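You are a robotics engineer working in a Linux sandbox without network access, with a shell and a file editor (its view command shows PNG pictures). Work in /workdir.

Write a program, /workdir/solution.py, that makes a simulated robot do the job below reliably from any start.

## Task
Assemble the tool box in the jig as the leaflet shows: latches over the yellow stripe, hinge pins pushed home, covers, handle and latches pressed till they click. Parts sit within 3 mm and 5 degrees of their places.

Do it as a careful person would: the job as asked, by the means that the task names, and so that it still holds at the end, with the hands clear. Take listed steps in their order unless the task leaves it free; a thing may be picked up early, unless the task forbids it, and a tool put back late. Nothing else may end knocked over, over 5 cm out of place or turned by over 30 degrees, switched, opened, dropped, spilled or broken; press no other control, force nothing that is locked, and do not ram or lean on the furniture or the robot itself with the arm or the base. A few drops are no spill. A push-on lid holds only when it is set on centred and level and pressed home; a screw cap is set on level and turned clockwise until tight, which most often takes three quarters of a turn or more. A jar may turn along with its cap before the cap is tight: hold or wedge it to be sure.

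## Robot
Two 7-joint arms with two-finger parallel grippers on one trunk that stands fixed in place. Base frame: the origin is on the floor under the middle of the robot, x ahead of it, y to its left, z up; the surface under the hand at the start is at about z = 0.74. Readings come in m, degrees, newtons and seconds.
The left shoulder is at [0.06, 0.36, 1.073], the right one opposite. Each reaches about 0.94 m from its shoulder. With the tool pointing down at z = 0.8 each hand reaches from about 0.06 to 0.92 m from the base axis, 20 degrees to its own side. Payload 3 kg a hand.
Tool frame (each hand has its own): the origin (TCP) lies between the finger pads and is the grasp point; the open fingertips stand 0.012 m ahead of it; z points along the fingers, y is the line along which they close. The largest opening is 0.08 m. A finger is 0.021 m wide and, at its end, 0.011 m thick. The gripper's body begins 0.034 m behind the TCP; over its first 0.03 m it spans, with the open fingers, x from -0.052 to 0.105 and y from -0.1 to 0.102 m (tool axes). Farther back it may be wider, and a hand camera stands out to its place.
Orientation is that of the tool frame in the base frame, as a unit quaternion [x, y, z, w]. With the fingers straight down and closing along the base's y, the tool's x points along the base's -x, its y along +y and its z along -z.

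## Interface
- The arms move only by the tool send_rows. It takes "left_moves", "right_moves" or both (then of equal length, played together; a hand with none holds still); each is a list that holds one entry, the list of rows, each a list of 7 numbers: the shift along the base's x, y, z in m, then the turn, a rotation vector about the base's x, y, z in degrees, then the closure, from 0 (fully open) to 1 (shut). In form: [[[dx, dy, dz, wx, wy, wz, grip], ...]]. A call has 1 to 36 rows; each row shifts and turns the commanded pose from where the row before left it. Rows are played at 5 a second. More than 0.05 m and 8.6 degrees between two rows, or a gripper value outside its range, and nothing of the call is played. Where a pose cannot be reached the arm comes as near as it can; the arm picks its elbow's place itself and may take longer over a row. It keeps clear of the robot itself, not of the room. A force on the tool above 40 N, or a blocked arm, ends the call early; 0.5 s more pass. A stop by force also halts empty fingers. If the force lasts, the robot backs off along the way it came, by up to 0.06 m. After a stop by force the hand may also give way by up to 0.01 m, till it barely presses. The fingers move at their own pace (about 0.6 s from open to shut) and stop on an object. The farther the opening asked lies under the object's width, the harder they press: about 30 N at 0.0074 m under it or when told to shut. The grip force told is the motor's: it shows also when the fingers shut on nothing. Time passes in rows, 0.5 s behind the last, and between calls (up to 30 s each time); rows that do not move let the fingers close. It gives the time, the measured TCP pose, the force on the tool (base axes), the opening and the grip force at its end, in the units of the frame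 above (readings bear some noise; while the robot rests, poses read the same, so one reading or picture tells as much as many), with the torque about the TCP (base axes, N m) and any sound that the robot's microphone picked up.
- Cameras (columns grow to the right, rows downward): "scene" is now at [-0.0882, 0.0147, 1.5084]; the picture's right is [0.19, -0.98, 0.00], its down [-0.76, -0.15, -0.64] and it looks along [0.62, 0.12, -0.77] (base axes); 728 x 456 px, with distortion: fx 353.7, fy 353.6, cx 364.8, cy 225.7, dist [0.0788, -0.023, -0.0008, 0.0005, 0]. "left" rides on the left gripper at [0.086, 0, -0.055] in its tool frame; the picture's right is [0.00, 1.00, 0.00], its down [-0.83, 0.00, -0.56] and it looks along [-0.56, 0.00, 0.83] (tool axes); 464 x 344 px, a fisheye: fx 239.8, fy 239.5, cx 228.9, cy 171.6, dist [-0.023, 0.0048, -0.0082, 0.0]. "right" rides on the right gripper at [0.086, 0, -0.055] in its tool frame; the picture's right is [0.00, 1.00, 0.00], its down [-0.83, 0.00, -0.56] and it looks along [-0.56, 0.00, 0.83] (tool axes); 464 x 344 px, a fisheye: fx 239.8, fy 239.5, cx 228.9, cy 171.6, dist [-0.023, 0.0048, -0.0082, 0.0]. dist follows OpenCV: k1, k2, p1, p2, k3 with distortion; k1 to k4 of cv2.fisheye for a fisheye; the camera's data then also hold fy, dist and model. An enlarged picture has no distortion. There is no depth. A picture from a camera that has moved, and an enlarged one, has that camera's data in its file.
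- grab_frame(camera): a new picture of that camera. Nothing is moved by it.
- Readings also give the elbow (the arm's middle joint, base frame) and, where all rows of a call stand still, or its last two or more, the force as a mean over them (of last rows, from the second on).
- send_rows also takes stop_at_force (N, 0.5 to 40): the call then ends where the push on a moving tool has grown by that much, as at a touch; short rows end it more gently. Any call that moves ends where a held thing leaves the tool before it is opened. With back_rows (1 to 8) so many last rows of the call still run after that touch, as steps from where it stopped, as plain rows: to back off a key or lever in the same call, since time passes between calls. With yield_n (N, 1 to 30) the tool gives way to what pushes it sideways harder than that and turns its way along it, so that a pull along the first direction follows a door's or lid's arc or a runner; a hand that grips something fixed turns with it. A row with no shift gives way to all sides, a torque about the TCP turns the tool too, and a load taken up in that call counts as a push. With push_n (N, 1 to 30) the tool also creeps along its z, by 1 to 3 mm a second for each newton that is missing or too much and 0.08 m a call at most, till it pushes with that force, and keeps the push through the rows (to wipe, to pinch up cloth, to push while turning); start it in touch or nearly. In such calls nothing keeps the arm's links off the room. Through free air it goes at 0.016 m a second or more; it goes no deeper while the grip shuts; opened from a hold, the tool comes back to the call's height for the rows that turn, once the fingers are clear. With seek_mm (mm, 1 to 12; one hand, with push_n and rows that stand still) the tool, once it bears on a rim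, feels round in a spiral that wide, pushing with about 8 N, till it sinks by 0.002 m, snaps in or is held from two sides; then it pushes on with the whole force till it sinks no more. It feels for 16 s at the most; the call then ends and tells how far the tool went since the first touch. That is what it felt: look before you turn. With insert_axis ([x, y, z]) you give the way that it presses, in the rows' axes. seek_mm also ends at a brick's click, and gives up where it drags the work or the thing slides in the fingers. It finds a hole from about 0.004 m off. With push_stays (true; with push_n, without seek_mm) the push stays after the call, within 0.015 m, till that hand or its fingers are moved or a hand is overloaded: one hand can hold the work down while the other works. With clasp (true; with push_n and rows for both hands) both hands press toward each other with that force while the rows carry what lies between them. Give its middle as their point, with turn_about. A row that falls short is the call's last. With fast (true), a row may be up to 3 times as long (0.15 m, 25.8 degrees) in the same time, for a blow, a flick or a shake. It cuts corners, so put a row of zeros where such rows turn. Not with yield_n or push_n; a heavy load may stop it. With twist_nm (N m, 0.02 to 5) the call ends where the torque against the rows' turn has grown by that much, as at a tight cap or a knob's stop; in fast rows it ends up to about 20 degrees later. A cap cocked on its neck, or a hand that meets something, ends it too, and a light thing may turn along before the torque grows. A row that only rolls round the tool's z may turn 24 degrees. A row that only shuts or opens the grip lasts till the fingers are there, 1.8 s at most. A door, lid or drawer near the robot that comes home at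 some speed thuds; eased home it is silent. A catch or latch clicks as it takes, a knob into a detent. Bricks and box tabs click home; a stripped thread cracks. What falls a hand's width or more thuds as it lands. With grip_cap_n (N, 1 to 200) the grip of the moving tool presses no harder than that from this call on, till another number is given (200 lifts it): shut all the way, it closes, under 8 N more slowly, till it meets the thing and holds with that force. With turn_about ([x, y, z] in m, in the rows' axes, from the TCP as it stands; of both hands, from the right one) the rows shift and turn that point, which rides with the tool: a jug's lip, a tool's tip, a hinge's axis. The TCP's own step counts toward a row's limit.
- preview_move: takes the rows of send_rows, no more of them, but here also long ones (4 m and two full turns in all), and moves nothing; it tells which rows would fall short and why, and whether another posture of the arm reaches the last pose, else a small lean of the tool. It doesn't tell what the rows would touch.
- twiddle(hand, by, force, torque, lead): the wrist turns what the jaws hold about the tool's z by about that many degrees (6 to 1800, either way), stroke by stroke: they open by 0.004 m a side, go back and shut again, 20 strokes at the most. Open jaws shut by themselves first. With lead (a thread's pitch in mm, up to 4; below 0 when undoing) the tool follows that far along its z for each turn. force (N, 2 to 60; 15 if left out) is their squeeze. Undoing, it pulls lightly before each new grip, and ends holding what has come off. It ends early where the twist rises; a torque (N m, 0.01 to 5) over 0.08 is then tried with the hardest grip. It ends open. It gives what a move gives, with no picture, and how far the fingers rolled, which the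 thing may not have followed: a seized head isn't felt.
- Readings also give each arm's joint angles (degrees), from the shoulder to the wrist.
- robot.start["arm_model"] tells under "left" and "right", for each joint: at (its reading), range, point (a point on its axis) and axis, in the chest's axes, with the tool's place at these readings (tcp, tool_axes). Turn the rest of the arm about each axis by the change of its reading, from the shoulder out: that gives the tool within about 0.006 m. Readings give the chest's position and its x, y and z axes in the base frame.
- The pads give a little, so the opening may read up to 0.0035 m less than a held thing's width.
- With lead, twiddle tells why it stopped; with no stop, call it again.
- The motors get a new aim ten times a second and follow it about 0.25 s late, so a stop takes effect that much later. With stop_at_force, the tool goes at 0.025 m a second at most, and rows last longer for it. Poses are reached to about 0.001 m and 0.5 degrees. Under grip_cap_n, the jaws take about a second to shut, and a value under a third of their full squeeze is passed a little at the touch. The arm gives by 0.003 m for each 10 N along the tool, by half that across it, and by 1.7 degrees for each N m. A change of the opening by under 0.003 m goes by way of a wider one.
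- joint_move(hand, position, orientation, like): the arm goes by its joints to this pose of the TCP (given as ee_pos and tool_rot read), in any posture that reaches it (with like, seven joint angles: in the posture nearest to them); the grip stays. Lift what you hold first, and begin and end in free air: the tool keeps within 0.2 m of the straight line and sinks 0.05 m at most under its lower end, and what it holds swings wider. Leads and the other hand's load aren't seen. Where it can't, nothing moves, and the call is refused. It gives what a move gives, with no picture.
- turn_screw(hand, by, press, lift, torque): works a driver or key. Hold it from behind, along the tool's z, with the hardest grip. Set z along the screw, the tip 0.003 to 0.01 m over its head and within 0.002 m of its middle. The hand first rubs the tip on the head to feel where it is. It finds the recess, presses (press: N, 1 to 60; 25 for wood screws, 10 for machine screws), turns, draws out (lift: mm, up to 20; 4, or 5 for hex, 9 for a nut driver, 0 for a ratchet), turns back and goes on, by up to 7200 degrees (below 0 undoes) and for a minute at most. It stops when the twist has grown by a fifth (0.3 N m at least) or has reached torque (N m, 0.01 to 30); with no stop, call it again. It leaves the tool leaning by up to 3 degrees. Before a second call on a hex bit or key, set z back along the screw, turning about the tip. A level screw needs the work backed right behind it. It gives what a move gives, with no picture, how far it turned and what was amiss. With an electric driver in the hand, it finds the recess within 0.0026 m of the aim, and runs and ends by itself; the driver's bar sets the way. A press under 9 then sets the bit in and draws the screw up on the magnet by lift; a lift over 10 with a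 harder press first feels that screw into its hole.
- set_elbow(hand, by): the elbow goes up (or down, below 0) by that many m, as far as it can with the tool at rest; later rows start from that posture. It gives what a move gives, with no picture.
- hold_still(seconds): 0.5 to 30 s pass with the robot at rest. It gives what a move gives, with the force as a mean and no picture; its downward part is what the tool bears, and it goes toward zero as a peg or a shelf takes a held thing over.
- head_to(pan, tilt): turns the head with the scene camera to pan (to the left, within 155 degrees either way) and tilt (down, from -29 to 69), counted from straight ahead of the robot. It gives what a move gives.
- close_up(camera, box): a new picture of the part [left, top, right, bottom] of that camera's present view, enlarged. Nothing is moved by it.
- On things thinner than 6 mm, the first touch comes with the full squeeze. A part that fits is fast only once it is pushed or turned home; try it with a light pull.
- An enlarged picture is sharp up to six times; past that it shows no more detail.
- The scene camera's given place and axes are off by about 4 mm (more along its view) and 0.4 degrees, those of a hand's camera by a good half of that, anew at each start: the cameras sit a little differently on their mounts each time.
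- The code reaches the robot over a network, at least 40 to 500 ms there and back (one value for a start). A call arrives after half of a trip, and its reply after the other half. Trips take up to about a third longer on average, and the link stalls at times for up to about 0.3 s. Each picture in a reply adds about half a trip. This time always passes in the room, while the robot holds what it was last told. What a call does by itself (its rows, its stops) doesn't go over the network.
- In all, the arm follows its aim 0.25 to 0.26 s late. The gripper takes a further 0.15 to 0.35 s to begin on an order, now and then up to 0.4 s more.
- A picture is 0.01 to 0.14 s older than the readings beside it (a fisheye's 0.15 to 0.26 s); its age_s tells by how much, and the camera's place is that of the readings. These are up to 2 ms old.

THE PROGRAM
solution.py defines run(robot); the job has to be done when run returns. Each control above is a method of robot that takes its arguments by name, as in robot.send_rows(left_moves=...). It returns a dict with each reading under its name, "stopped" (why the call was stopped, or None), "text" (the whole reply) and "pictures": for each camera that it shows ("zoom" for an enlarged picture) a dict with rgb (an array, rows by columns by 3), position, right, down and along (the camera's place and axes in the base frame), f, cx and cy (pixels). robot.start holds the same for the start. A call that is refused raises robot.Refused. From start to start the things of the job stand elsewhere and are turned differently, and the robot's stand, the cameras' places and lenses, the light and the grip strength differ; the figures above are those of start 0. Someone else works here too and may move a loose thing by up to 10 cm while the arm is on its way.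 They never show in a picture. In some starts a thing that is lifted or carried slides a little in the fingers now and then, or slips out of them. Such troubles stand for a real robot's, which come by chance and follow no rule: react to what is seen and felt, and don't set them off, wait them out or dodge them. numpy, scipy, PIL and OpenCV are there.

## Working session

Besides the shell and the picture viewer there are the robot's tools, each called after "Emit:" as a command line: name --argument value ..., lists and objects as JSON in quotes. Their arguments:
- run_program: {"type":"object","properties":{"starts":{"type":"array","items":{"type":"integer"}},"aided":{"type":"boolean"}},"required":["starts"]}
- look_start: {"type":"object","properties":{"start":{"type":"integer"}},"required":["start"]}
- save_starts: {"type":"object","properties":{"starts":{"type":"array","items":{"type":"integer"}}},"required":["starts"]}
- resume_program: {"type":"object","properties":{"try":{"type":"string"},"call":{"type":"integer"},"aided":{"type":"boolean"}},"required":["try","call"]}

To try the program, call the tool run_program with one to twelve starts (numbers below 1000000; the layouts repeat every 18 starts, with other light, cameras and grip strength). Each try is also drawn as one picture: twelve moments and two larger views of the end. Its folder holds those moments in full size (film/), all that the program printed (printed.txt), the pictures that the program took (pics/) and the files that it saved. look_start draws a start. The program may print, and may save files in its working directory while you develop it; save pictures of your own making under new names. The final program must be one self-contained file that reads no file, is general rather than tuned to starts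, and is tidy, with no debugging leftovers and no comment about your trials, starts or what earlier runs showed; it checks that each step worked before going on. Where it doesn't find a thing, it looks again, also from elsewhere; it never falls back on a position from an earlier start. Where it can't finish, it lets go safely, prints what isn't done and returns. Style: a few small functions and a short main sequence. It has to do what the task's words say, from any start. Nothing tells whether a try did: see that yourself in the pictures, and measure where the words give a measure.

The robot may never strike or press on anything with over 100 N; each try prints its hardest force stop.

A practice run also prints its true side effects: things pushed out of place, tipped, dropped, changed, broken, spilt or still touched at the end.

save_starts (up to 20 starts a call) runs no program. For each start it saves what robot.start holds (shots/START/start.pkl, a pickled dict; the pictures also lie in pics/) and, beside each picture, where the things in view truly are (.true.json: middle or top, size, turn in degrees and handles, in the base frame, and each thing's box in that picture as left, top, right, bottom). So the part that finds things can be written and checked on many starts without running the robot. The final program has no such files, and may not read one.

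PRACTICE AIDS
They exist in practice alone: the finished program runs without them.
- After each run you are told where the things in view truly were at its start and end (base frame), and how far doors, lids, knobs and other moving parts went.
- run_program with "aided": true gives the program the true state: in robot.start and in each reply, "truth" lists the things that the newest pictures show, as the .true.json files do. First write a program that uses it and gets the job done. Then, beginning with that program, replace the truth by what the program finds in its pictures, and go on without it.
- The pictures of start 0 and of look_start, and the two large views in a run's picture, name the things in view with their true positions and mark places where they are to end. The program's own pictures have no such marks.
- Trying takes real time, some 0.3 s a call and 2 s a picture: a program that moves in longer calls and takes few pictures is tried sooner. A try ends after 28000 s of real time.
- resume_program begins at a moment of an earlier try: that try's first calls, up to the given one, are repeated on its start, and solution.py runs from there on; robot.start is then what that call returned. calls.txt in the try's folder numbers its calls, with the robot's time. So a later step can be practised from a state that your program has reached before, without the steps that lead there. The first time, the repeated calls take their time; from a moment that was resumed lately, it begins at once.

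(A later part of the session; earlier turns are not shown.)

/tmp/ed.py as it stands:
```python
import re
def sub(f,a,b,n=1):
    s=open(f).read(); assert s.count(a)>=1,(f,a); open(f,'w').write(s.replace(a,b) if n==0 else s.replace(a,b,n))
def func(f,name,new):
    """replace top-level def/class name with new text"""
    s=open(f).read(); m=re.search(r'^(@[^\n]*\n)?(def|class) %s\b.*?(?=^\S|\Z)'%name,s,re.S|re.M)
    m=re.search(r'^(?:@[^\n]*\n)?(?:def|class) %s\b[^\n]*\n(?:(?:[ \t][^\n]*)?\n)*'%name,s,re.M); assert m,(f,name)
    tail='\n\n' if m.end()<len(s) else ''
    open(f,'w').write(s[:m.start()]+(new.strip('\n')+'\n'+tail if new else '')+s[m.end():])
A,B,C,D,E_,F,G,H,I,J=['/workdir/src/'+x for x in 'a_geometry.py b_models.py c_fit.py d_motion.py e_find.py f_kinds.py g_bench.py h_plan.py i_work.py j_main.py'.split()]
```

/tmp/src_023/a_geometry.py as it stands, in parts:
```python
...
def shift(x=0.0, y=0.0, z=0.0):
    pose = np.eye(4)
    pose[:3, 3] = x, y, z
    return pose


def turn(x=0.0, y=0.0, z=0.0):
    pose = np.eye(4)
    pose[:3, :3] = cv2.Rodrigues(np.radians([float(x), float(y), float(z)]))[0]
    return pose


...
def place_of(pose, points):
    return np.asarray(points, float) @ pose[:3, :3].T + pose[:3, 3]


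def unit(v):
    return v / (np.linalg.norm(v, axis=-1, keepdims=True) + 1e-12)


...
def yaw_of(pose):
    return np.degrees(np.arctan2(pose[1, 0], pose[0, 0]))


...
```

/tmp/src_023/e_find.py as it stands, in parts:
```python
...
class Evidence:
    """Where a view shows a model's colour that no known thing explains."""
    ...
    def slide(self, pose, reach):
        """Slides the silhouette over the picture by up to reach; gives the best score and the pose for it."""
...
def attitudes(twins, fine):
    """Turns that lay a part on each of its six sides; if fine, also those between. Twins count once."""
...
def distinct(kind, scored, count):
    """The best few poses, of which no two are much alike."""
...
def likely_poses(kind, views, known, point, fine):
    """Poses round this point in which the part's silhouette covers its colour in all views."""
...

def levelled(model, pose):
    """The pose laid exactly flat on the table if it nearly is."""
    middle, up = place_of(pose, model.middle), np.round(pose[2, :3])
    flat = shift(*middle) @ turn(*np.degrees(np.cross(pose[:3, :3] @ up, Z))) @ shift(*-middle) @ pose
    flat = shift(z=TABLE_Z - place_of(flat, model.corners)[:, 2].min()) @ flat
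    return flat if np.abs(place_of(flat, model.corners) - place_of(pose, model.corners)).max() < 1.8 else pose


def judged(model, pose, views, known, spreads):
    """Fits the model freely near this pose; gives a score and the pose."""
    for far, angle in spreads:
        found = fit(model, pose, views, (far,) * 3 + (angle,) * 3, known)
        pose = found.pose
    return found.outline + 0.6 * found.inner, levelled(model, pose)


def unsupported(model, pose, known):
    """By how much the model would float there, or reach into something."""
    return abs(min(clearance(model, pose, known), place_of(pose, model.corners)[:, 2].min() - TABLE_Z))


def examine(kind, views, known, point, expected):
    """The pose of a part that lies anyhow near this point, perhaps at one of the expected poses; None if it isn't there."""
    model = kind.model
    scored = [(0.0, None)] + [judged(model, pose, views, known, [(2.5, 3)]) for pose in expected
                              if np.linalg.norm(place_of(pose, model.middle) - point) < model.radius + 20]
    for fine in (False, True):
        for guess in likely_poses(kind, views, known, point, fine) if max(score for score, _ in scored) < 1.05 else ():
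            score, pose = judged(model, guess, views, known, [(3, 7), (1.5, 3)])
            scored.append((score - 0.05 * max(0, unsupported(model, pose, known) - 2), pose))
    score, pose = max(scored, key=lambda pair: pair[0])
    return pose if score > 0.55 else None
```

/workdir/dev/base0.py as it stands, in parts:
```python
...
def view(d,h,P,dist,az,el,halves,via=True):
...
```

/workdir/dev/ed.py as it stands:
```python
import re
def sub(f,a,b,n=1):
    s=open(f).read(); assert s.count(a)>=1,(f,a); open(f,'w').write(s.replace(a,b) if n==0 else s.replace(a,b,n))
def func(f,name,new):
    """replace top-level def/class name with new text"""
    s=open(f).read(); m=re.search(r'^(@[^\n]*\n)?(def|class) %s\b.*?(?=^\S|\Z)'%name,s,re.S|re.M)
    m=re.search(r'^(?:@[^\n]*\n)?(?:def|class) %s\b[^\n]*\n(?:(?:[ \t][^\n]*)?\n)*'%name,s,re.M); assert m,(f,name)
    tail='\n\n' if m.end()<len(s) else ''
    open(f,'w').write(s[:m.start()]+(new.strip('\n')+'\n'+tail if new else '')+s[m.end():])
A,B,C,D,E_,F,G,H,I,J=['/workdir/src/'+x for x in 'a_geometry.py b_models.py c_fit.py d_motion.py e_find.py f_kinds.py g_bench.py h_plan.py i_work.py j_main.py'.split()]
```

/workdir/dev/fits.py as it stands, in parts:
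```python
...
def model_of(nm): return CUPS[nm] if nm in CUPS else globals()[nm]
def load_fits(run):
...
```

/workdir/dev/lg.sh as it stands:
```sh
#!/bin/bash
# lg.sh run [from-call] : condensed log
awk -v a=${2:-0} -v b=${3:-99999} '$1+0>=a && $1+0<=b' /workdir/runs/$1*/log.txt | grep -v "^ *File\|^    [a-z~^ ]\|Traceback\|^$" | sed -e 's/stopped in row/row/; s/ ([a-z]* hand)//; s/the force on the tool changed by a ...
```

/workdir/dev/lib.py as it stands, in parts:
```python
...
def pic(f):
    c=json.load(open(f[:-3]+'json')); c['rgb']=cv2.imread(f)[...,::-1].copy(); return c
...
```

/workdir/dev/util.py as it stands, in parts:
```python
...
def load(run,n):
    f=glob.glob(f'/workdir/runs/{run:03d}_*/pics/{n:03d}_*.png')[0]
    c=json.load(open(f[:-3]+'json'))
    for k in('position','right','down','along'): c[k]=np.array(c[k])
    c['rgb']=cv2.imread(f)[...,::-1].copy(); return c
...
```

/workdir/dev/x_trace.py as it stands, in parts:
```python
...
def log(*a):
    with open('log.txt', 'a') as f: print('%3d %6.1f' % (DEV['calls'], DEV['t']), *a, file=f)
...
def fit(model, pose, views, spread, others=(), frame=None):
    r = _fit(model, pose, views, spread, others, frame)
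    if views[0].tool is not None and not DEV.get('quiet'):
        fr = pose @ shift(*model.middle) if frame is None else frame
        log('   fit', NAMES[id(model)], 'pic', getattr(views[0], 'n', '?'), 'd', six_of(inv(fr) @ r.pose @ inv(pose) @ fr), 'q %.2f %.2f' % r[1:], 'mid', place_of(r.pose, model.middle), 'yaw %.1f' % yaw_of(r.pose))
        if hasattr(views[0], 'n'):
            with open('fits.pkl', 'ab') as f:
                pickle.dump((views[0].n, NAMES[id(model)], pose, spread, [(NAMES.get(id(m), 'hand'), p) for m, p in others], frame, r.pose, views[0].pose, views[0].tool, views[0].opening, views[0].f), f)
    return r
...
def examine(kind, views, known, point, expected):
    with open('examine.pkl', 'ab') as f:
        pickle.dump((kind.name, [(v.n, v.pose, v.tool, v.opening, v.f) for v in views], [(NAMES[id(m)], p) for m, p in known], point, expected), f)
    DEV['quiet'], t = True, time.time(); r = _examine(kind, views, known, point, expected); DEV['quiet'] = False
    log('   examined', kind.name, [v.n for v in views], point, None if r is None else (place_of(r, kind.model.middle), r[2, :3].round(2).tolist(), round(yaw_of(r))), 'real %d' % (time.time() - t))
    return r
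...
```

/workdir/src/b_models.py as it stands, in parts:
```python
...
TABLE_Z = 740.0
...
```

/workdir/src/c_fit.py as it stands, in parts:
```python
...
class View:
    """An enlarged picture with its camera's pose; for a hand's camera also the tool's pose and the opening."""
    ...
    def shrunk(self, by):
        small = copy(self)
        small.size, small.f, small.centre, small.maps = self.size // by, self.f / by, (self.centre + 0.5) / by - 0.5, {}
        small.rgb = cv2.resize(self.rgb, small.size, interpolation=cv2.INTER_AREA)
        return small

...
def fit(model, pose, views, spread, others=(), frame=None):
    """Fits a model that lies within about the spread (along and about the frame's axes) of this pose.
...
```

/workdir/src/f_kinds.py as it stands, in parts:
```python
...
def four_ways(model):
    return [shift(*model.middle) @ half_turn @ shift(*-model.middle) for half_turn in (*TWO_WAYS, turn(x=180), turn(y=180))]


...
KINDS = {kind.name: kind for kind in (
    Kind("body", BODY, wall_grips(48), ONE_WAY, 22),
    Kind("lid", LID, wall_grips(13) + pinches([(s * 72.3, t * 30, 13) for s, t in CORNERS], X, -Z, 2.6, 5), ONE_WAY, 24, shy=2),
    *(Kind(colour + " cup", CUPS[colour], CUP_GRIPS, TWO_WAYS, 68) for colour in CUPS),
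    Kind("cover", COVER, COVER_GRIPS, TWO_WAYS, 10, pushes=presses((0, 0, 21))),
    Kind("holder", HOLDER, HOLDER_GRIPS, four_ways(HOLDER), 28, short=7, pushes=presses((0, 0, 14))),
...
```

```bash
cd /workdir; cat > dev/ex.py <<'EOF'
"""ex.py run[:call] ... : replays examine; library for tests of it"""
exec(open('/workdir/dev/fits.py').read().split("if __name__")[0])
def load_ex(run):
    _,pics,_=load_fits(run); out=[]
    with open(_g.glob(f'/workdir/runs/{run}*')[0]+'/examine.pkl','rb') as f:
        while True:
            try: r=pickle.load(f)
            except EOFError: break
            out.append(r)
    return out,pics
def ex_case(r,pics):
    name,vs,known,point,expected=r; V=[]
    for n,cam,tool,op,f in vs:
        p=pic(pics[n]); V.append(View(p,cam,tool,op,f/p['f']))
    return KINDS[name],V,[(model_of(m),p) for m,p in known],point,expected
def tell(m,p): return 'None' if p is None else '%s up %s yaw %d'%(place_of(p,m.middle).round(),p[2,:3].round(2),yaw_of(p))
if __name__=='__main__':
    for a in sys.argv[1:]:
        run=a.split(':')[0]; R,pics=load_ex(run)
        for r in R:
            if ':' in a and str(r[1][-1][0]) not in a.split(':')[1].split(','): continue
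            c=ex_case(r,pics); t=time.time(); p=examine(*c)
            print(run,r[1][-1][0],r[0],tell(c[0].model,p),'t %d'%(time.time()-t),flush=True)
EOF
cat > /tmp/t3.py <<'EOF'
exec(open('/workdir/dev/ex.py').read().split("\nif __name__")[0])
R,pics=load_ex('029_start32')
for r in R:
    if r[1][-1][0] in (587,627):
        kind,V,known,point,exp=ex_case(r,pics); m=kind.model
        print('point',point)
        for g in likely_poses(kind,V,known,point,False):
            t=time.time();f=fit(m,g,V,(3,3,3,7,7,7),known); f=fit(m,f.pose,V,(1.5,1.5,1.5,3,3,3),known)
            print(tell(m,g),'->',tell(m,f.pose),'%.2f %.2f'%f[1:],'t %.1f'%(time.time()-t))
        for yaw in (-81,99):
            g=shift(768.6,-354.9,740)@turn(z=yaw)@shift(*-m.middle*(1,1,0))
            f=fit(m,g,V,(3,3,3,7,7,7),known); f=fit(m,f.pose,V,(1.5,1.5,1.5,3,3,3),known)
            print('true?',tell(m,f.pose),'%.2f %.2f'%f[1:])
        g=shift(768.6,-354.9,772)@turn(z=-81)@turn(x=180)@shift(*-m.middle*(1,1,0))
        f=fit(m,g,V,(3,3,3,7,7,7),known); f=fit(m,f.pose,V,(1.5,1.5,1.5,3,3,3),known)
        print('flip',tell(m,f.pose),'%.2f %.2f'%f[1:])
EOF
python /tmp/t3.py
```

```text
point [ 763.32 -397.46  786.82]
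[ 722. -351.  814.] up [-0.  1. -0.] yaw 105 -> [ 729. -356.  811.] up [ 0.05  0.89 -0.46] yaw 101 0.30 0.25 t 1.3
[ 758. -343.  808.] up [0. 0. 1.] yaw -80 -> [ 759. -345.  806.] up [-0.27 -0.42  0.86] yaw -74 0.42 0.35 t 3.7
[ 745. -351.  617.] up [ 1. -0.  0.] yaw 105 -> [ 745. -356.  622.] up [ 0.98 -0.   -0.18] yaw -172 0.70 0.16 t 1.3
[ 722. -353.  816.] up [-0.  1. -0.] yaw -75 -> [ 726. -351.  812.] up [0.01 1.   0.05] yaw -80 0.44 0.36 t 2.5
[ 744. -352.  602.] up [-1.  0.  0.] yaw 105 -> [ 737. -356.  603.] up [-0.93 -0.02  0.37] yaw 6 0.28 0.41 t 2.1
[ 721. -349.  810.] up [ 0. -1. -0.] yaw -75 -> [ 724. -343.  807.] up [-0.27 -0.83 -0.49] yaw -68 0.31 0.31 t 1.4
[ 721. -352.  817.] up [ 0. -1. -0.] yaw 105 -> [ 725. -350.  809.] up [ 0.   -1.    0.05] yaw 99 0.35 0.36 t 2.6
[ 753. -345.  798.] up [0. 0. 1.] yaw 100 -> [ 760. -343.  791.] up [0.   0.42 0.91] yaw 99 0.37 0.40 t 3.3
[ 729. -346.  831.] up [ 0. -1. -0.] yaw -95 -> [ 729. -350.  830.] up [ 0.3  -0.95  0.02] yaw -93 0.23 0.31 t 1.4
[ 731. -344.  830.] up [-0.  1. -0.] yaw 85 -> [ 731. -347.  831.] up [-0.42  0.91  0.03] yaw 79 0.23 0.25 t 1.4
true? [ 772. -355.  756.] up [-0.   -0.01  1.  ] yaw -80 0.86 0.78
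true? [ 768. -355.  754.] up [0.   0.04 1.  ] yaw 99 0.55 0.73
flip [ 769. -355.  757.] up [-0.    0.06 -1.  ] yaw -80 0.67 0.62
point [ 758.51 -356.8   789.34]
[ 823. -357.  292.] up [ 1. -0.  0.] yaw -74 -> [ 815. -359.  291.] up [ 0.97 -0.15  0.2 ] yaw -134 0.21 0.42 t 1.5
[ 828. -357.  240.] up [-1.  0.  0.] yaw 105 -> [ 824. -359.  241.] up [-0.92  0.33  0.2 ] yaw 68 0.22 0.40 t 2.0
[ 829. -355.  291.] up [-1.  0.  0.] yaw -74 -> [ 831. -355.  290.] up [-0.98 -0.15 -0.11] yaw 64 0.24 0.46 t 2.2
[ 783. -366.  400.] up [ 1. -0.  0.] yaw -94 -> [ 784. -365.  401.] up [0.99 0.13 0.1 ] yaw 134 0.27 0.29 t 1.0
[ 757. -342.  783.] up [0. 0. 1.] yaw 100 -> [ 759. -343.  781.] up [-0.01  0.28  0.96] yaw 98 0.40 0.46 t 3.7
[ 793. -364.  368.] up [-1.  0.  0.] yaw 85 -> [ 794. -364.  369.] up [-0.93 -0.3   0.2 ] yaw -52 0.15 0.34 t 1.6
[ 786. -367.  411.] up [-1.  0.  0.] yaw -94 -> [ 786. -369.  411.] up [-0.97  0.17 -0.2 ] yaw -32 0.21 0.22 t 1.5
[ 755. -347.  799.] up [ 0. -0. -1.] yaw -90 -> [ 764. -349.  793.] up [ 0.12  0.36 -0.92] yaw -82 0.25 0.37 t 1.4
[ 799. -371.  341.] up [ 1. -0.  0.] yaw 85 -> [ 801. -372.  341.] up [ 0.96 -0.15 -0.22] yaw 153 0.31 0.39 t 1.2
[ 761. -365.  494.] up [ 1. -0.  0.] yaw 105 -> [ 757. -363.  494.] up [ 0.97 -0.02 -0.24] yaw -176 0.42 0.47 t 1.3
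true? [ 772. -354.  756.] up [-0.01 -0.01  1.  ] yaw -80 0.88 0.79
true? [ 767. -355.  755.] up [0.01 0.01 1.  ] yaw 99 0.64 0.78
flip [ 768. -355.  760.] up [-0.01  0.04 -1.  ] yaw -80 0.69 0.73
```

```bash
cd /workdir; grep -h "examined" runs/029*/log.txt | awk '{print $4}' | sort | uniq -c; for s in 28 26 20 18 33 39 24; do echo == $s; grep "examined\|TROUBLE" runs/029_start$s/log.txt | sed 's/array//; s/  */ /g; s/\[[0-9, ]*\] //; s/examined //' | cut -c1-130 | head -${N:-24}; done | head -80
```

```text
      5 body
      3 handle
      2 holder
     72 latch
     22 lid
== 28
 86 129.8 latch [520.8 -45.9 755.7] (([513. , -57. , 746.8]), [-0.0, 1.0, -0.0], -36) real 0
113 163.0 latch [ 745.2 -261.7 760.6] (([ 748.3, -265.6, 755.7]), [-0.42, 0.91, -0.01], -89) real 75
140 237.5 TROUBLE the body has slipped out of the fingers
173 275.5 body [717. 262.3 797.6] (([740.4, 260.6, 788. ]), [0.05, -0.02, 1.0], 93) real 121
187 328.2 TROUBLE the body is not between the fingers as it was
195 340.1 TROUBLE the body is not between the fingers as it was
230 379.6 body [796.5 216.5 795.6] (([795.3, 235.7, 785.5]), [0.0, 0.01, 1.0], 90) real 24
660 1123.8 TROUBLE the right hand did not get where it was going
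665 1133.0 TROUBLE the latch has slipped out of the fingers
698 1171.1 latch [643.2 144.8 762.7] (([647.1, 142.7, 756.5]), [0.02, 0.95, -0.32], 72) real 10
706 1191.6 TROUBLE the fingers did not close on the latch
742 1231.9 latch [648.7 160.2 764. ] (([651.6, 157.6, 756.8]), [0.0, 0.95, -0.32], 77) real 10
856 1454.2 TROUBLE the latch cannot be gripped
889 1490.1 latch [ 607.7 -156.4 763.8] (([ 610.5, -157.3, 746.9]), [-0.02, -0.95, 0.32], 25) real 56
990 1663.5 latch [ 608.2 -158.5 764.2] (([ 610.5, -156.3, 747.3]), [-0.06, -1.0, -0.01], 25) real 13
1028 1722.8 latch [ 608.8 -160.6 764.9] (([ 611.3, -158.1, 746.9]), [-0.03, -0.95, 0.32], 26) real 50
1069 1800.4 latch [ 608.8 -159.3 763.7] (([ 611.2, -157.1, 746.8]), [-0.0, -1.0, -0.0], 27) real 11
1112 1865.4 latch [ 608.1 -192.2 764.5] (([ 610.6, -190.9, 748.1]), [-0.08, -1.0, -0.0], 27) real 46
1150 1942.5 latch [ 608.3 -189.1 764.8] (([ 611.5, -189.2, 746.6]), [0.0, -0.95, 0.32], 26) real 44
1191 2019.1 latch [ 608.5 -190.5 764.6] (([ 611.2, -188.6, 747.9]), [-0.08, -1.0, -0.01], 27) real 56
1229 2095.6 latch [ 608.5 -192. 764.6] (([ 611.2, -190.4, 747. ]), [-0.01, -0.95, 0.33], 28) real 73
1270 2174.3 latch [ 608.5 -192.3 765.3] (([ 611.1, -189.7, 748.4]), [-0.02, -1.0, -0.0], 28) real 16
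1313 2244.9 latch [ 610.1 -226.6 763.3] (([ 611.8, -225.3, 748. ]), [-0.07, -1.0, 0.0], 29) real 0
1351 2296.6 latch [ 602. -230.6 765. ] (([ 605.1, -229.2, 747. ]), [0.0, -0.95, 0.32], 34) real 9
== 26
 88 158.1 latch [ 592.8 -118. 762.7] (([ 595.5, -121.8, 750.8]), [-0.09, 1.0, 0.03], -23) real 0
112 196.9 latch [ 740.7 -161.2 764.1] (([ 742.3, -162.9, 757.8]), [-0.14, 0.95, -0.26], -28) real 10
189 354.1 latch [ 760.3 -175.2 762.9] (([ 762.7, -176.5, 756. ]), [-0.14, 0.97, -0.18], -37) real 0
388 749.5 latch [ 768.5 -183.3 762.4] (([ 772.1, -182.5, 754.9]), [-0.15, 0.98, -0.14], -43) real 9
426 820.8 latch [ 779.2 -185.1 762.7] (([ 776.1, -189.4, 754.2]), [-0.02, 0.98, -0.21], -45) real 14
611 1200.7 TROUBLE the handle is not where it was
644 1247.9 handle [ 667.7 -338.6 774.1] (([ 666.2, -348. , 764.5]), [0.0, -0.0, 1.0], 90) real 48
760 1500.3 latch [ 763.7 -204.2 761.3] (([ 768.9, -201.6, 746.8]), [-0.0, 1.0, 0.0], -42) real 8
766 1524.6 TROUBLE the fingers met something beside the latch
799 1575.4 latch [ 765.1 -202.9 760.4] (([ 769.4, -201.3, 746.8]), [-0.0, 1.0, 0.0], -42) real 0
806 1595.1 TROUBLE the fingers met something beside the latch
842 1648.6 latch [ 764.8 -202.7 760.2] (([ 769.4, -201.2, 746.8]), [-0.0, 1.0, 0.0], -42) real 0
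849 1668.4 TROUBLE the fingers met something beside the latch
882 1718.9 latch [ 764.7 -202.8 760.5] (([ 769.5, -201.5, 746.8]), [-0.0, 1.0, 0.0], -42) real 0
889 1737.9 TROUBLE the fingers met something beside the latch
925 1792.7 latch [ 764.7 -202.7 760.3] (([ 769.4, -201.4, 748.2]), [0.0, 1.0, 0.02], -42) real 0
963 1857.9 latch [ 762.2 -233.5 761. ] (([ 767.5, -231.1, 746.8]), [-0.0, 1.0, 0.0], -44) real 7
== 20
 88 134.0 latch [498.2 106.3 759.9] (([499.1, 104.2, 746.8]), [0.0, 1.0, -0.0], 166) real 0
116 171.8 latch [ 374.7 -132. 758.5] (([ 373. , -134.3, 749.6]), [-0.13, 0.99, -0.02], -175) real 0
253 426.9 TROUBLE the body does not go in
293 475.9 body [637.2 303.2 789.6] (([658.1, 370.4, 784.5]), [-0.0, -0.0, 1.0], -90) real 0
302 492.4 TROUBLE the body has slipped out of the fingers
338 530.7 body [638.5 302.6 790.5] None real 115
350 573.4 body [722. 444.2 778.7] (([660.9, 369.8, 782.8]), [0.01, 0.01, 1.0], -91) real 121
513 889.5 TROUBLE the handle has slipped out of the fingers
552 941.5 handle [454.2 270.9 764. ] (([452.7, 266.5, 751. ]), [-0.0, -1.0, 0.0], 17) real 6
== 18
 88 126.1 latch [403.2 -34.7 793.8] (([404.8, -21. , 778.4]), [0.0, 0.01, 1.0], -90) real 0
112 154.5 latch [367.4 -22.5 761. ] (([369.7, -22.5, 750.1]), [-0.12, 0.99, 0.0], -176) real 0
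359 583.4 TROUBLE the fingers did not close on the holder
392 621.8 holder [ 554.2 -317.4 755.8] (([ 550.5, -318.1, 747. ]), [0.0, -0.0, -1.0], 95) real 6
== 33
 85 128.9 latch [541.8 4.2 755.7] (([539.4, -11.2, 746.8]), [-0.0, 1.0, -0.0], 5) real 0
109 156.6 latch [408.3 -57.5 763.5] (([405.5, -59.1, 749.6]), [-0.03, 1.0, 0.08], 104) real 0
315 510.4 latch [533.1 -16.3 754.5] (([532.1, -34.8, 746.8]), [-0.0, 1.0, -0.0], 6) real 0
618 993.7 TROUBLE the handle does not go in
658 1048.6 handle [756.1 201.2 770.7] (([745.9, 195.6, 764.5]), [0.0, -0.0, 1.0], 30) real 0
== 39
 84 127.3 latch [590.6 -54.4 752.6] (([578.2, -50.2, 746.8]), [-0.0, 1.0, 0.0], -123) real 0
108 158.7 latch [ 578.6 -131.5 758. ] (([ 573.5, -133.3, 746.8]), [0.0, 1.0, -0.0], 89) real 0
325 550.9 TROUBLE the lid is not where it was
358 590.1 lid [ 878. -421.9 785.1] (([ 894.3, -429.3, 760.2]), [0.0, 0.03, -1.0], -49) real 40
394 663.1 lid [ 878.1 -422.3 785. ] (([ 894.6, -430.3, 754.1]), [0.01, 0.02, 1.0], 131) real 38
== 24
 85 152.4 latch [567. -19.7 773.3] (([563.8, -21.6, 757. ]), [-0.11, 0.96, -0.26], -112) real 51
```

```bash
cd /workdir; cat > /tmp/e3.py <<'EOF'
exec(open('/workdir/dev/ed.py').read())
func(E_,'overlay','''
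def overlay(evidence, pose, reach, lying=False):
    """Slides the silhouette in every view; gives the mean score, and the pose on which the views agree best.

    A lying part keeps its height; no part sinks into the table."""
    model, normal, pull, scores = evidence[0].model, np.diag([1e-3, 1e-3, 1e3 if lying else 1e-3]), np.zeros(3), []
    middle, moves = place_of(pose, model.middle), []
    for each in evidence:
        score, slid = each.slide(pose, reach)
        sight = unit(place_of(slid, model.middle) - each.view.pose[:3, 3])
        across = np.eye(3) - np.outer(sight, sight)
        scores.append(score)
        moves.append((across, (slid - pose)[:3, 3]))
        normal, pull = normal + max(score, 0.05) * across, pull + max(score, 0.05) * across @ moves[-1][1]
    move = np.linalg.solve(normal, pull)
    move[2] = max(move[2], TABLE_Z - 3 - place_of(pose, model.corners)[:, 2].min())
    discord = np.mean([np.linalg.norm(across @ (own - move)) for across, own in moves]) / model.radius
    return np.mean(scores) - discord, shift(*move) @ pose
''')
func(E_,'likely_poses','''
def likely_poses(kind, views, known, point, lying, fine):
    """Poses round this point in which the part's silhouette covers its colour in all views."""
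    def jiggled(pose, spread):
        return pose @ shift(*paint.middle) @ turn(*rng.normal(size=3) * spread) @ shift(*-paint.middle)

    evidence, paint = [Evidence(view.shrunk(4), kind.paint, known) for view in views], kind.paint
    rng = np.random.default_rng(0)
    poses = [shift(*point) @ attitude @ shift(*-paint.middle) for attitude in attitudes(kind.twins, fine)]
    poses = [laid(kind.model, pose) if lying else pose for pose in poses]
    scored = [overlay(evidence, pose, 0.6 * paint.radius + 5, lying) for pose in poses]
    poses = distinct(kind, scored, (5 if lying else 20 if fine else 10) * (1 if paint is kind.model or fine else 2))
    for spread in (9, 4) * fine:
        poses = [best_of(overlay(evidence, jiggled(pose, spread * (k > 0)), 0.25 * paint.radius) for k in range(20))
                 for pose in poses]
    if lying:
        poses = [best_of(overlay(evidence, swivelled(paint, pose, yaw), 0.25 * paint.radius, True) for yaw in range(-9, 10, 3))
                 for pose in poses]
    return poses
''')
sub(E_,'''def levelled(model, pose):''','''def laid(model, pose):
    """The pose raised or lowered till the model touches the table."""
    return shift(z=TABLE_Z - place_of(pose, model.corners)[:, 2].min()) @ pose


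def swivelled(model, pose, yaw):
    middle = place_of(pose, model.middle)
    return shift(*middle) @ turn(z=yaw) @ shift(*-middle) @ pose


def best_of(scored):
    return max(scored, key=lambda pair: pair[0])[1]


def levelled(model, pose):''')
sub(E_,'''    flat = shift(*middle) @ turn(*np.degrees(np.cross(pose[:3, :3] @ up, Z))) @ shift(*-middle) @ pose
    flat = shift(z=TABLE_Z - place_of(flat, model.corners)[:, 2].min()) @ flat
''','''    flat = laid(model, shift(*middle) @ turn(*np.degrees(np.cross(pose[:3, :3] @ up, Z))) @ shift(*-middle) @ pose)
''')
func(E_,'examine','''
def examine(kind, views, known, point, expected):
    """The pose of a part that lies anyhow near this point, perhaps at one of the expected poses; None if it isn't there."""
    def weigh(guesses, spreads):
        for guess in guesses:
            score, pose = judged(model, guess, views, known, spreads)
            scored.append((score - 0.05 * max(0, unsupported(model, pose, known) - 2), pose))

    model, scored = kind.model, [(0.55, None)]
    weigh([pose for pose in expected if np.linalg.norm(place_of(pose, model.middle) - point) < model.radius + 20], [(2.5, 3)])
    for lying, fine in ((True, False), (False, False), (False, True)):
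        if max(score for score, _ in scored) < 1.05 or lying:
            weigh(likely_poses(kind, views, known, point, lying, fine), [(3, 7), (1.5, 3)])
            best = best_of(scored)
            weigh([] if best is None else [best @ flip for flip in four_ways(model)[1:]], [(3, 3), (1.5, 2)])
    return best_of(scored)
''')
EOF
cp src/e_find.py /tmp/e_find_old.py; python /tmp/e3.py; cat > /tmp/t4.py <<'EOF'
exec(open('/workdir/dev/ex.py').read().split("\nif __name__")[0])
import re
for run in sys.argv[1:]:
    sel=run.split(':')[1].split(',') if ':' in run else None; run=run.split(':')[0]
    R,pics=load_ex(run); L={int(l.split()[0]):l for l in open(_g.glob(f'/workdir/runs/{run}*')[0]+'/log.txt') if 'examined' in l}
    for r in R:
        n=r[1][-1][0]
        if sel and str(n) not in sel: continue
        c=ex_case(r,pics); t=time.time(); p=examine(*c); m=c[0].model; t=time.time()-t
        q=fit(m,p,c[1],np.zeros(6),c[2]) if p is not None else (0,0,0)
        old=re.sub(r' +',' ',L[n].split('] ',2)[2]).replace('array','').strip()
        print(run[-2:],n,r[0],tell(m,p),'q %.2f %.2f'%q[1:],'t %d'%t,'| old',old[:75],flush=True)
EOF
(python /tmp/t4.py 029_start32:587,627,665,1184 029_start39 029_start20 029_start18 > /tmp/o1.txt 2>&1 &
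python /tmp/t4.py 029_start28:86,113,173,230,698,889,990,1028,1351 029_start26:88,112,644,760 029_start24 029_start33 > /tmp/o2.txt 2>&1; wait); cat /tmp/o1.txt /tmp/o2.txt
```

```text
32 587 lid [ 772. -355.  756.] up [-0. -0.  1.] yaw -80 q 0.86 0.81 t 34 | old (([ 760.2, -342.6, 791.1]), [0.0, 0.42, 0.91], 99) real 155
32 627 lid [ 772. -354.  761.] up [ 0.   -0.05 -1.  ] yaw 99 q 0.86 0.88 t 30 | old (([ 768.6, -354.9, 758.8]), [-0.01, 0.05, -1.0], -81) real 149
32 665 lid [ 780. -378.  756.] up [-0. -0.  1.] yaw -79 q 0.85 0.81 t 31 | old (([ 777.6, -380.4, 755.5]), [-0.04, 0.05, -1.0], -79) real 1
32 1184 lid [ 898. -516.  756.] up [-0. -0.  1.] yaw -57 q 0.76 0.80 t 27 | old (([ 898.8, -515.6, 759.6]), [0.01, -0.05, -1.0], 122) real 151
39 84 latch [578. -50. 747.] up [-0.  1.  0.] yaw -122 q 0.73 0.63 t 8 | old (([578.2, -50.2, 746.8]), [-0.0, 1.0, 0.0], -123) real 0
39 108 latch [ 573. -133.  747.] up [ 0.  1. -0.] yaw 89 q 0.91 0.66 t 7 | old (([ 573.5, -133.3, 746.8]), [0.0, 1.0, -0.0], 89) real 0
39 358 lid [ 895. -431.  753.] up [0.   0.02 1.  ] yaw 131 q 0.77 0.72 t 25 | old (([ 894.3, -429.3, 760.2]), [0.0, 0.03, -1.0], -49) real 40
39 394 lid [ 895. -430.  754.] up [0.   0.01 1.  ] yaw 131 q 0.81 0.73 t 24 | old (([ 894.6, -430.3, 754.1]), [0.01, 0.02, 1.0], 131) real 38
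20 88 latch [499. 104. 747.] up [ 0.  1. -0.] yaw 165 q 0.81 0.70 t 9 | old (([499.1, 104.2, 746.8]), [0.0, 1.0, -0.0], 166) real 0
20 116 latch [ 373. -134.  750.] up [-0.13  0.99 -0.02] yaw -175 q 0.88 0.73 t 8 | old (([ 373. , -134.3, 749.6]), [-0.13, 0.99, -0.02], -175) real 0
20 293 body [658. 370. 785.] up [-0. -0.  1.] yaw -89 q 0.84 0.72 t 18 | old (([658.1, 370.4, 784.5]), [-0.0, -0.0, 1.0], -90) real 0
20 338 body None q 0.00 0.00 t 109 | old None real 115
20 350 body [661. 369. 785.] up [-0.  0.  1.] yaw -90 q 0.79 0.78 t 19 | old (([660.9, 369.8, 782.8]), [0.01, 0.01, 1.0], -91) real 121
20 552 handle [453. 266. 751.] up [0. 1. 0.] yaw -162 q 0.75 0.39 t 6 | old (([452.7, 266.5, 751. ]), [-0.0, -1.0, 0.0], 17) real 6
18 88 latch [405. -21. 778.] up [0.   0.01 1.  ] yaw -90 q 0.82 0.94 t 5 | old (([404.8, -21. , 778.4]), [0.0, 0.01, 1.0], -90) real 0
18 112 latch [370. -23. 750.] up [-0.12  0.99  0.  ] yaw -176 q 0.88 0.70 t 6 | old (([369.7, -22.5, 750.1]), [-0.12, 0.99, 0.0], -176) real 0
18 392 holder [ 551. -318.  747.] up [0. 0. 1.] yaw 94 q 0.97 0.82 t 4 | old (([ 550.5, -318.1, 747. ]), [0.0, -0.0, -1.0], 95) real 6
28 86 latch [513. -57. 747.] up [-0.  1. -0.] yaw -36 q 0.85 0.67 t 9 | old (([513. , -57. , 746.8]), [-0.0, 1.0, -0.0], -36) real 0
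28 113 latch [ 748. -266.  756.] up [-0.42  0.91 -0.01] yaw -89 q 0.84 0.83 t 11 | old (([ 748.3, -265.6, 755.7]), [-0.42, 0.91, -0.01], -89) real 75
28 173 body [751. 263. 785.] up [-0. -0.  1.] yaw -88 q 0.91 0.73 t 20 | old (([740.4, 260.6, 788. ]), [0.05, -0.02, 1.0], 93) real 121
28 230 body [795. 236. 785.] up [0. 0. 1.] yaw 89 q 0.90 0.71 t 21 | old (([795.3, 235.7, 785.5]), [0.0, 0.01, 1.0], 90) real 24
28 698 latch [644. 144. 747.] up [ 0.01 -0.95  0.32] yaw 72 q 0.90 0.89 t 6 | old (([647.1, 142.7, 756.5]), [0.02, 0.95, -0.32], 72) real 10
28 889 latch [ 611. -157.  747.] up [-0.02 -0.95  0.32] yaw 24 q 0.90 0.58 t 8 | old (([ 610.5, -157.3, 746.9]), [-0.02, -0.95, 0.32], 25) real 56
28 990 latch [ 610. -156.  748.] up [-0.07 -1.   -0.01] yaw 25 q 0.82 0.52 t 11 | old (([ 610.5, -156.3, 747.3]), [-0.06, -1.0, -0.01], 25) real 13
28 1028 latch [ 611. -158.  747.] up [-0.03 -0.95  0.32] yaw 25 q 0.89 0.49 t 12 | old (([ 611.3, -158.1, 746.9]), [-0.03, -0.95, 0.32], 26) real 50
28 1351 latch [ 605. -229.  747.] up [ 0.   -0.95  0.32] yaw 33 q 0.83 0.75 t 8 | old (([ 605.1, -229.2, 747. ]), [0.0, -0.95, 0.32], 34) real 9
26 88 latch [ 596. -122.  751.] up [-0.09  1.    0.03] yaw -22 q 0.79 0.91 t 9 | old (([ 595.5, -121.8, 750.8]), [-0.09, 1.0, 0.03], -23) real 0
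26 112 latch [ 742. -163.  758.] up [-0.14  0.96 -0.26] yaw -27 q 0.86 0.78 t 8 | old (([ 742.3, -162.9, 757.8]), [-0.14, 0.95, -0.26], -28) real 10
26 644 handle [ 666. -348.  765.] up [ 0. -0.  1.] yaw 90 q 0.75 0.34 t 46 | old (([ 666.2, -348. , 764.5]), [0.0, -0.0, 1.0], 90) real 48
26 760 latch [ 769. -202.  747.] up [0. 1. 0.] yaw -41 q 0.54 0.84 t 8 | old (([ 768.9, -201.6, 746.8]), [-0.0, 1.0, 0.0], -42) real 8
24 85 latch [564. -22. 757.] up [-0.11  0.96 -0.25] yaw -112 q 0.74 0.72 t 7 | old (([563.8, -21.6, 757. ]), [-0.11, 0.96, -0.26], -112) real 51
33 85 latch [539. -11. 747.] up [-0.  1. -0.] yaw 4 q 0.78 0.59 t 8 | old (([539.4, -11.2, 746.8]), [-0.0, 1.0, -0.0], 5) real 0
33 109 latch [406. -59. 750.] up [-0.03  1.    0.08] yaw 104 q 0.86 0.56 t 8 | old (([405.5, -59.1, 749.6]), [-0.03, 1.0, 0.08], 104) real 0
33 315 latch [532. -35. 747.] up [-0.  1. -0.] yaw 5 q 0.92 0.63 t 11 | old (([532.1, -34.8, 746.8]), [-0.0, 1.0, -0.0], 6) real 0
33 658 handle [746. 196. 765.] up [ 0. -0.  1.] yaw 29 q 0.77 0.53 t 8 | old (([745.9, 195.6, 764.5]), [0.0, -0.0, 1.0], 30) real 0
```

```bash
cd /workdir; W=175 dev/lg.sh 029_start28 640 2103 | grep -v "study\|fit \|search\|in_the_way\|TOUCH\|assemble\|off \[" | sed 's/array//; s/examined latch \[[0-9, ]*\] \[[-0-9. ]*\]/ex/; s/post \[[-0-9 ]*\]//; s/real.*//' | cut -c1-135 | grep -v "pin\|PIN\|HOLDER\|COVER\|HANDLE" | head -120
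```

```text
652 1111.9 closed 39.4 of 40 F [0.6 0.5 0.2]
660 1123.8 unlike right [21 7 0 117 51 54 -159] [3 -5 2 124 35 60 -112]
660 1123.8 ! right stopped: the held thing left the tool ['heard: thud'] at [579.4 -225.5 1089.8] F [1.3, 2.4, -1.4] w 15.5
660 1123.8 TROUBLE the right hand did not get where it was going
665 1133.0 TROUBLE the latch has slipped out of the fingers
698 1171.1 ex (([647.1, 142.7, 756.5]), [0.02, 0.95, -0.32], 72) 
706 1191.6 TROUBLE the fingers did not close on the latch
706 1191.6 closed 50.2 of 40 F [-0.1 -0.3 -0.2]
742 1231.9 ex (([651.6, 157.6, 756.8]), [0.0, 0.95, -0.32], 77) 
753 1272.5 closed 39.1 of 40 F [0.1 0.8 0.5]
770 1296.4 closed 3.1 of 3.7 F [0.1 -0.1 -0.1]
770 1296.4 let go [-198.5 -187.5 174 51.3 -54.8 -53.5] F [-0.1 -0.8 0]
854 1451.9 let go [-75.5 -80.7 103.9 -0.2 -0.1 -0.1] F [-2.2 -1.1 1.4]
856 1454.2 TROUBLE the latch cannot be gripped
889 1490.1 ex (([610.5, -157.3, 746.9]), [-0.02, -0.95, 0.32], 25) 
899 1539.0 closed 39.9 of 40 F [-0.8 -0.7 0.1]
905 1549.1 let go [-222.4 -100.8 -11.4 81 46.6 46.6] F [0.1 0.8 0.4]
914 1562.2 closed 39.2 of 40 F [0.5 -0.2 -0.1]
930 1583.4 closed 3.3 of 3.7 F [-0.4 -1.3 -1.4]
930 1583.4 let go [-5.9 -179.3 180.9 31.3 57.1 59.1] F [0.7 -0.6 -0.7]
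945 1608.6 ! right ['heard: snap'] at [688.5 -31.6 865.7] F [-1.8, -0.8, 2.6] w 3.3
945 1608.6 let go [-73.7 -77.9 109.9 0.1 -0 -0.3] F [-1.8 -0.8 2.6]
990 1663.5 ex (([610.5, -156.3, 747.3]), [-0.06, -1.0, -0.01], 25) 
1028 1722.8 ex (([611.3, -158.1, 746.9]), [-0.03, -0.95, 0.32], 26) 
1069 1800.4 ex (([611.2, -157.1, 746.8]), [-0.0, -1.0, -0.0], 27) 
1112 1865.4 ex (([610.6, -190.9, 748.1]), [-0.08, -1.0, -0.0], 27) 
1118 1907.0 ! right row 9: the force on the tool passed its limit at 40 N (the readings are from after the stop) [] at [602.4 -234.1 75
1150 1942.5 ex (([611.5, -189.2, 746.6]), [0.0, -0.95, 0.32], 26) 
1191 2019.1 ex (([611.2, -188.6, 747.9]), [-0.08, -1.0, -0.01], 27) 
1229 2095.6 ex (([611.2, -190.4, 747]), [-0.01, -0.95, 0.33], 28) 
1234 2133.5 unlike left [8 2 0 110 -4 63 21] [-2 2 10 110 -5 63 21]
1270 2174.3 ex (([611.1, -189.7, 748.4]), [-0.02, -1.0, -0.0], 28) 
1313 2244.9 ex (([611.8, -225.3, 748]), [-0.07, -1.0, 0.0], 29) 
1351 2296.6 ex (([605.1, -229.2, 747]), [0.0, -0.95, 0.32], 34) 
1365 2323.4 unlike right [7 4 0 126 0 49 -63] [0 4 8 126 -1 49 -62]
1387 2350.1 ex None 
1399 2392.7 ex None 
1430 2462.9 ex (([604.1, -227.6, 748.9]), [-0.04, -1.0, -0.05], 34) 
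1466 2537.9 ex (([604.7, -227.8, 747.8]), [-0.01, -0.94, 0.33], 33) 
1466 2537.9 TROUBLE the latch could not be brought to its place
1499 2582.6 ex (([605 , -227.6, 747]), [-0.0, -0.95, 0.32], 33) 
1521 2609.7 unlike right [13 2 0 129 0 48 63] [4 2 9 129 0 48 63]
1535 2623.5 ex None 
1547 2665.4 ex None 
1578 2734.3 ex (([605.8, -227.6, 745.9]), [-0.16, -0.98, 0.15], -149) 
1614 2806.8 ex (([605.1, -228.9, 746.8]), [-0.01, -0.95, 0.32], 32) 
1632 2837.8 unlike right [10 0 0 132 0 47 0] [1 0 8 132 0 47 0]
1636 2842.0 unlike right [13 2 0 129 0 48 63] [4 2 9 129 0 48 63]
1650 2855.5 ex None 
1662 2897.0 ex None 
1693 2964.6 ex (([604.4, -228.2, 757.3]), [0.0, 1.0, 0.01], 31) 
1701 3007.6 TROUBLE the fingers did not close on the latch
1701 3007.6 closed 23.0 of 12.7 F [-0.2 0.5 0.3]
1734 3043.5 ex (([604.3, -228 , 757.7]), [-0.01, 1.0, 0.01], 31) 
1742 3086.8 TROUBLE the fingers did not close on the latch
1742 3086.8 closed 22.9 of 12.7 F [-1.1 0.7 -0.1]
1778 3125.5 ex (([604.4, -228.4, 757.3]), [-0.0, 1.0, 0.01], 31) 
1786 3143.4 TROUBLE the fingers did not close on the latch
1786 3143.4 closed 22.9 of 12.7 F [0 0.4 -0.5]
1819 3179.5 ex (([604.5, -228.5, 757.7]), [-0.01, 1.0, 0.01], 31) 
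1827 3222.0 TROUBLE the fingers did not close on the latch
1827 3222.0 closed 22.9 of 12.7 F [0 0.4 -0.3]
1863 3260.8 ex (([604.6, -228 , 757.9]), [-0.03, 1.0, 0.02], 31) 
1900 3336.2 ex (([605.4, -230.5, 747.1]), [-0.02, -0.95, 0.32], 31) 
1941 3392.1 ex (([606.1, -230.9, 757.8]), [-0.01, 1.0, 0.01], 31) 
1977 3462.3 ex (([607.6, -232.8, 746.3]), [-0.0, -0.95, 0.31], 32) 
1993 3497.2 unlike right [6 3 0 127 0 48 -63] [-1 3 8 127 0 49 -62]
1997 3502.2 unlike right [9 0 0 131 0 47 0] [1 0 8 131 0 47 0]
2001 3506.5 unlike right [13 3 0 128 0 48 63] [4 3 8 128 0 48 63]
2015 3523.0 ex (([593.9, -255.8, 748.8]), [0.01, -1.0, 0.08], 33) 
2022 3566.7 TROUBLE the fingers met something beside the latch
2033 3578.9 unlike right [6 3 0 127 0 48 -63] [-2 4 9 127 0 48 -62]
2037 3583.2 unlike right [9 0 0 131 0 47 0] [0 0 9 131 0 47 0]
2041 3587.5 unlike right [13 3 0 128 0 48 63] [3 3 10 128 0 48 64]
2055 3604.2 ex (([594.4, -255.9, 748]), [-0.02, -1.0, 0.01], 32) 
2063 3618.1 closed 38.9 of 40 F [0.3 0 -0.6]
2078 3635.7 closed 3.0 of 3.7 F [-0.5 0.3 -0.4]
2078 3635.7 let go [-80.9 -161.3 251.3 -73.5 -15.8 93.6] F [0 -0.8 -0.6]
2093 3662.5 ! left ['heard: snap'] at [688.2 -171 867.4] F [-4.1, 2.7, 11.8] w 3.1
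2093 3662.5 let go [76.2 -78.5 110.6 0.1 -0 -0] F [-4.1 2.7 11.8]
2103 3676.8 END 
```

```bash
cd /workdir; W=190 dev/lg.sh 029_start28 748 860 | grep -v "fit LID\|fit BODY" | cut -c1-175 | sed -n '1,26p;40,60p'; W=190 dev/lg.sh 029_start28 945 1160 | grep "drag\|TOUCH\|limit"
```

```text
750 1263.9 fit LATCH pic 750 d [-0.8 -0 -0.6 -0 -0 -0.1] q 0.84 0.12 mid [650.8 157.6 756.2] yaw 77.4
750 1263.9 pick LATCH@[651 158 756] Hold(right c4.3 w40 at [648 158 768] spin 167 lean [-4 -17] post [43 62 0 67 -21 41 -108])
753 1272.5 closed 39.1 of 40 F [0.1 0.8 0.5]
754 1274.1 hand_over Route(Hold(left c6.4 w4 at [687 -18 868] spin 89 lean [-36 0] post [26 41 0 92 52 41 77]) meet [577 98 926 -3 -94 -127])
759 1283.1 fit LATCH pic 759 d [0.7 0.4 0.3 -0.2 -0.4 -0.3] q 0.82 0.07 mid [585.3 69 923.1] yaw -163.0
765 1291.3 fit LATCH pic 765 d [-0 0 0 0 -0 -0.1] q 0.82 0.07 mid [585.6 69 922.9] yaw -163.0
766 1291.3 fit LATCH pic 766 d [-0 -0.2 0.1 0.2 -0 0] q 0.49 0.81 mid [585.5 69.1 922.7] yaw -163.0
770 1296.4 closed 3.1 of 3.7 F [0.1 -0.1 -0.1]
770 1296.4 let go [-198.5 -187.5 174 51.3 -54.8 -53.5] F [-0.1 -0.8 0]
776 1305.2 insert Hold(left c6.4 w4 at [687 -18 868] spin 89 lean [-36 0] post [26 41 0 92 52 41 77]) LID@[767 -100 832] [-75 -80 47 0 0 0]
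782 1312.8 fit LATCH pic 782 d [-0.5 0 0.7 -0.7 -1.1 -0.3] q 0.64 0.53 mid [688.6 -23.9 885] yaw -90.3
789 1327.3 fit LATCH pic 789 d [-0.4 -0.1 0.3 -0.2 -0.3 -0.2] q 0.52 0.53 mid [691 -24.9 885.3] yaw -90.2
789 1327.3 fit LATCH pic 789 d [3 -0.1 -2.7 0.1 5.6 -0.4] q 0.72 0.68 mid [691.2 -29.4 890.7] yaw -89.9
789 1327.3 fit LATCH pic 789 d [-1.3 -0 -1.7 0.4 -3.9 -0.3] q 0.71 0.71 mid [691.3 -29.8 888.5] yaw -89.9
789 1327.3 fit LATCH pic 789 d [1.5 0 2.7 -0.3 -4.3 -0.2] q 0.70 0.56 mid [690.9 -16 884.3] yaw -90.1
789 1327.3 fit LATCH pic 789 d [-0.9 -0.1 3 -0.3 -1.7 -0.8] q 0.21 0.75 mid [691 -42.2 890.5] yaw -89.9
789 1327.3 fit LATCH pic 789 d [2.6 -0.3 3.7 2.4 4.2 -0] q 0.56 0.60 mid [692.3 -13.3 885.1] yaw -87.4
789 1327.3 fit LATCH pic 789 d [-0 -0 0 -0 -0 -0] q 0.56 0.53 mid [691.1 -25.2 885.9] yaw -90.2
791 1333.0 ! left row 12: TOUCH [] at [686.7 -17.1 906.7] F [0.1, 0.4, 1.8] w 2.8
793 1334.4 fit LATCH pic 793 d [-0.3 -0 0.1 -0.4 -0.1 -0.2] q 0.42 0.63 mid [691.7 -25.2 885] yaw -90.5
793 1334.4 fit LATCH pic 793 d [-3.5 0.2 2.9 -0.7 -9 -0.2] q 0.53 0.59 mid [691.5 -19.1 880] yaw -90.5
793 1334.4 fit LATCH pic 793 d [-1 0.1 8.1 -1.6 -7.7 -0.2] q 0.44 0.69 mid [691 -32.9 879.1] yaw -90.8
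793 1334.4 fit LATCH pic 793 d [-3.3 0.2 3.9 -0.3 -4.5 0.1] q 0.69 0.56 mid [691.8 -13.8 879.3] yaw -90.4
793 1334.4 fit LATCH pic 793 d [-2.1 0 7.1 -1.6 -6.4 -0.3] q 0.48 0.69 mid [690.9 -39.4 883.9] yaw -90.6
793 1334.4 fit LATCH pic 793 d [-2.2 -0.2 3.8 -0.6 4.9 -1] q 0.58 0.75 mid [691.7 -11.5 880.3] yaw -90.0
793 1334.4 fit LATCH pic 793 d [-0 -0 -0 0 -0 -0] q 0.42 0.63 mid [691.9 -25.5 885.3] yaw -90.4
805 1354.7 fit LATCH pic 805 d [-7.2 -0.1 -0.3 -0.6 -10.1 -0.5] q 0.63 0.52 mid [691.3 -32.3 885.1] yaw -90.4
805 1354.7 fit LATCH pic 805 d [5.1 -0.3 4 2.4 5 0.2] q 0.42 0.38 mid [692.7 -15 886.5] yaw -87.0
805 1354.7 fit LATCH pic 805 d [0 -0 -0 0 0 0] q 0.64 0.56 mid [691.7 -25.2 885.3] yaw -90.1
811 1369.1 fit LATCH pic 811 d [0.3 0 0.4 0.7 -0.2 0.2] q 0.42 0.50 mid [691.6 -24.4 885.8] yaw -89.7
811 1369.1 fit LATCH pic 811 d [-2.1 -0.1 2.1 -0.1 1 -0.5] q 0.65 0.73 mid [691.1 -25.3 882.9] yaw -90.0
811 1369.1 fit LATCH pic 811 d [-0.1 -0.1 -0.7 -0.3 -0.9 0.1] q 0.53 0.78 mid [690.9 -31.5 889.2] yaw -90.9
811 1369.1 fit LATCH pic 811 d [2.6 -0.2 3.3 1.5 -1.7 -0.2] q 0.75 0.44 mid [691.8 -18 884.9] yaw -88.0
811 1369.1 fit LATCH pic 811 d [-3.5 -0 -0.6 -0.1 -5.6 0.2] q 0.80 0.78 mid [690.9 -34.9 889.9] yaw -91.3
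811 1369.1 fit LATCH pic 811 d [-1.4 -0.7 -0.3 0.6 1.3 0.3] q 0.20 0.10 mid [692.4 -5.6 884.6] yaw -88.3
811 1369.1 fit LATCH pic 811 d [0 -0 0 0 0 -0] q 0.53 0.67 mid [691.2 -24.1 885.7] yaw -90.2
815 1377.7 ! left row 4: TOUCH [] at [688.6 -18.9 904.8] F [-0.4, 0.8, 1.9] w 2.8
817 1379.3 fit LATCH pic 817 d [-0.7 0.2 0.7 -0.4 -1.9 0.2] q 0.44 0.65 mid [691.8 -24.8 884.6] yaw -90.7
817 1379.3 fit LATCH pic 817 d [-2.4 -0.1 3.1 -0.2 -8.6 -0.1] q 0.57 0.65 mid [692.3 -20.4 881.3] yaw -90.0
817 1379.3 fit LATCH pic 817 d [-6 -0.1 8.4 -0.2 -2.5 -0.2] q 0.57 0.62 mid [692.3 -33.1 877.7] yaw -90.7
817 1379.3 fit LATCH pic 817 d [-0.6 -0.1 3.7 -0.1 -1.8 -0.4] q 0.50 0.73 mid [692.3 -17.1 882] yaw -89.5
817 1379.3 fit LATCH pic 817 d [-5.2 0.2 7.8 -0.1 -8.2 0.3] q 0.56 0.75 mid [691.9 -38.6 881.2] yaw -91.4
817 1379.3 fit LATCH pic 817 d [0.8 -0 4 0.5 6.6 0.1] q 0.54 0.50 mid [692.6 -14.4 883.3] yaw -89.0
817 1379.3 fit LATCH pic 817 d [-0 -0 -0 0 -0 0] q 0.47 0.57 mid [692.1 -26.1 885.8] yaw -90.3
820 1387.1 ! left row 7: TOUCH [] at [685.7 -18.6 903.1] F [0.5, 0.2, 2.7] w 2.8
822 1389.2 fit LATCH pic 822 d [-0.8 0.1 0.4 -0.1 -0.1 0.1] q 0.72 0.74 mid [692.1 -24.4 883.9] yaw -90.7
822 1389.2 fit LATCH pic 822 d [-1.4 0 0.6 -0.2 0.1 0] q 0.72 0.65 mid [692.2 -24.4 883.4] yaw -90.7
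949 1612.6 drag LATCH@[611 -157 747] Hold(left c0.4 w0 at [587 -133 773] spin 0 lean [0 -10] post [43 51 0 88 -12 33 53]) [-3.5 -34.8 0]
990 1663.5 drag LATCH@[611 -156 747] Hold(right c1.7 w0 at [605 -165 765] spin 0 lean [0 10] post [19 37 0 111 5 40 15]) [-2.9 -34.9 0]
994 1685.8 ! right row 6: TOUCH [] at [605.1 -164.5 766.9] F [-0.2, 0.3, 0.1] w 0.1
1028 1722.8 drag LATCH@[611 -158 747] Hold(left c0.4 w0 at [588 -134 773] spin 0 lean [0 -10] post [43 51 0 87 -12 34 53]) [-2.9 -34.9 0]
1069 1800.4 drag LATCH@[611 -157 747] Hold(left c0.9 w0 at [599 -157 764] spin 0 lean [0 -10] post [44 56 0 79 -11 37 53]) [-2 -34.9 0]
1077 1824.7 ! left row 6: TOUCH [] at [599 -157.2 767.5] F [0.6, 0.3, 1.2] w 0.4
1112 1865.4 drag LATCH@[611 -191 748] Hold(right c2.0 w0 at [606 -200 766] spin 0 lean [0 10] post [15 36 0 113 4 39 12]) [-2 -34.9 0]
1116 1902.6 ! right row 7: TOUCH [] at [606.3 -199.8 767] F [1.0, 0.2, 0.7] w 0.0
1118 1907.0 ! right row 9: the force on the tool passed its limit at 40 N (the readings are from after the stop) [] at [602.4 -234.1 757.4] F [0.9, -0.7, 1.4] w 0.0
1150 1942.5 drag LATCH@[612 -189 747] Hold(left c0.4 w0 at [588 -166 773] spin 0 lean [0 -10] post [45 55 0 80 -11 37 54]) [-2.3 -34.9 0]
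```

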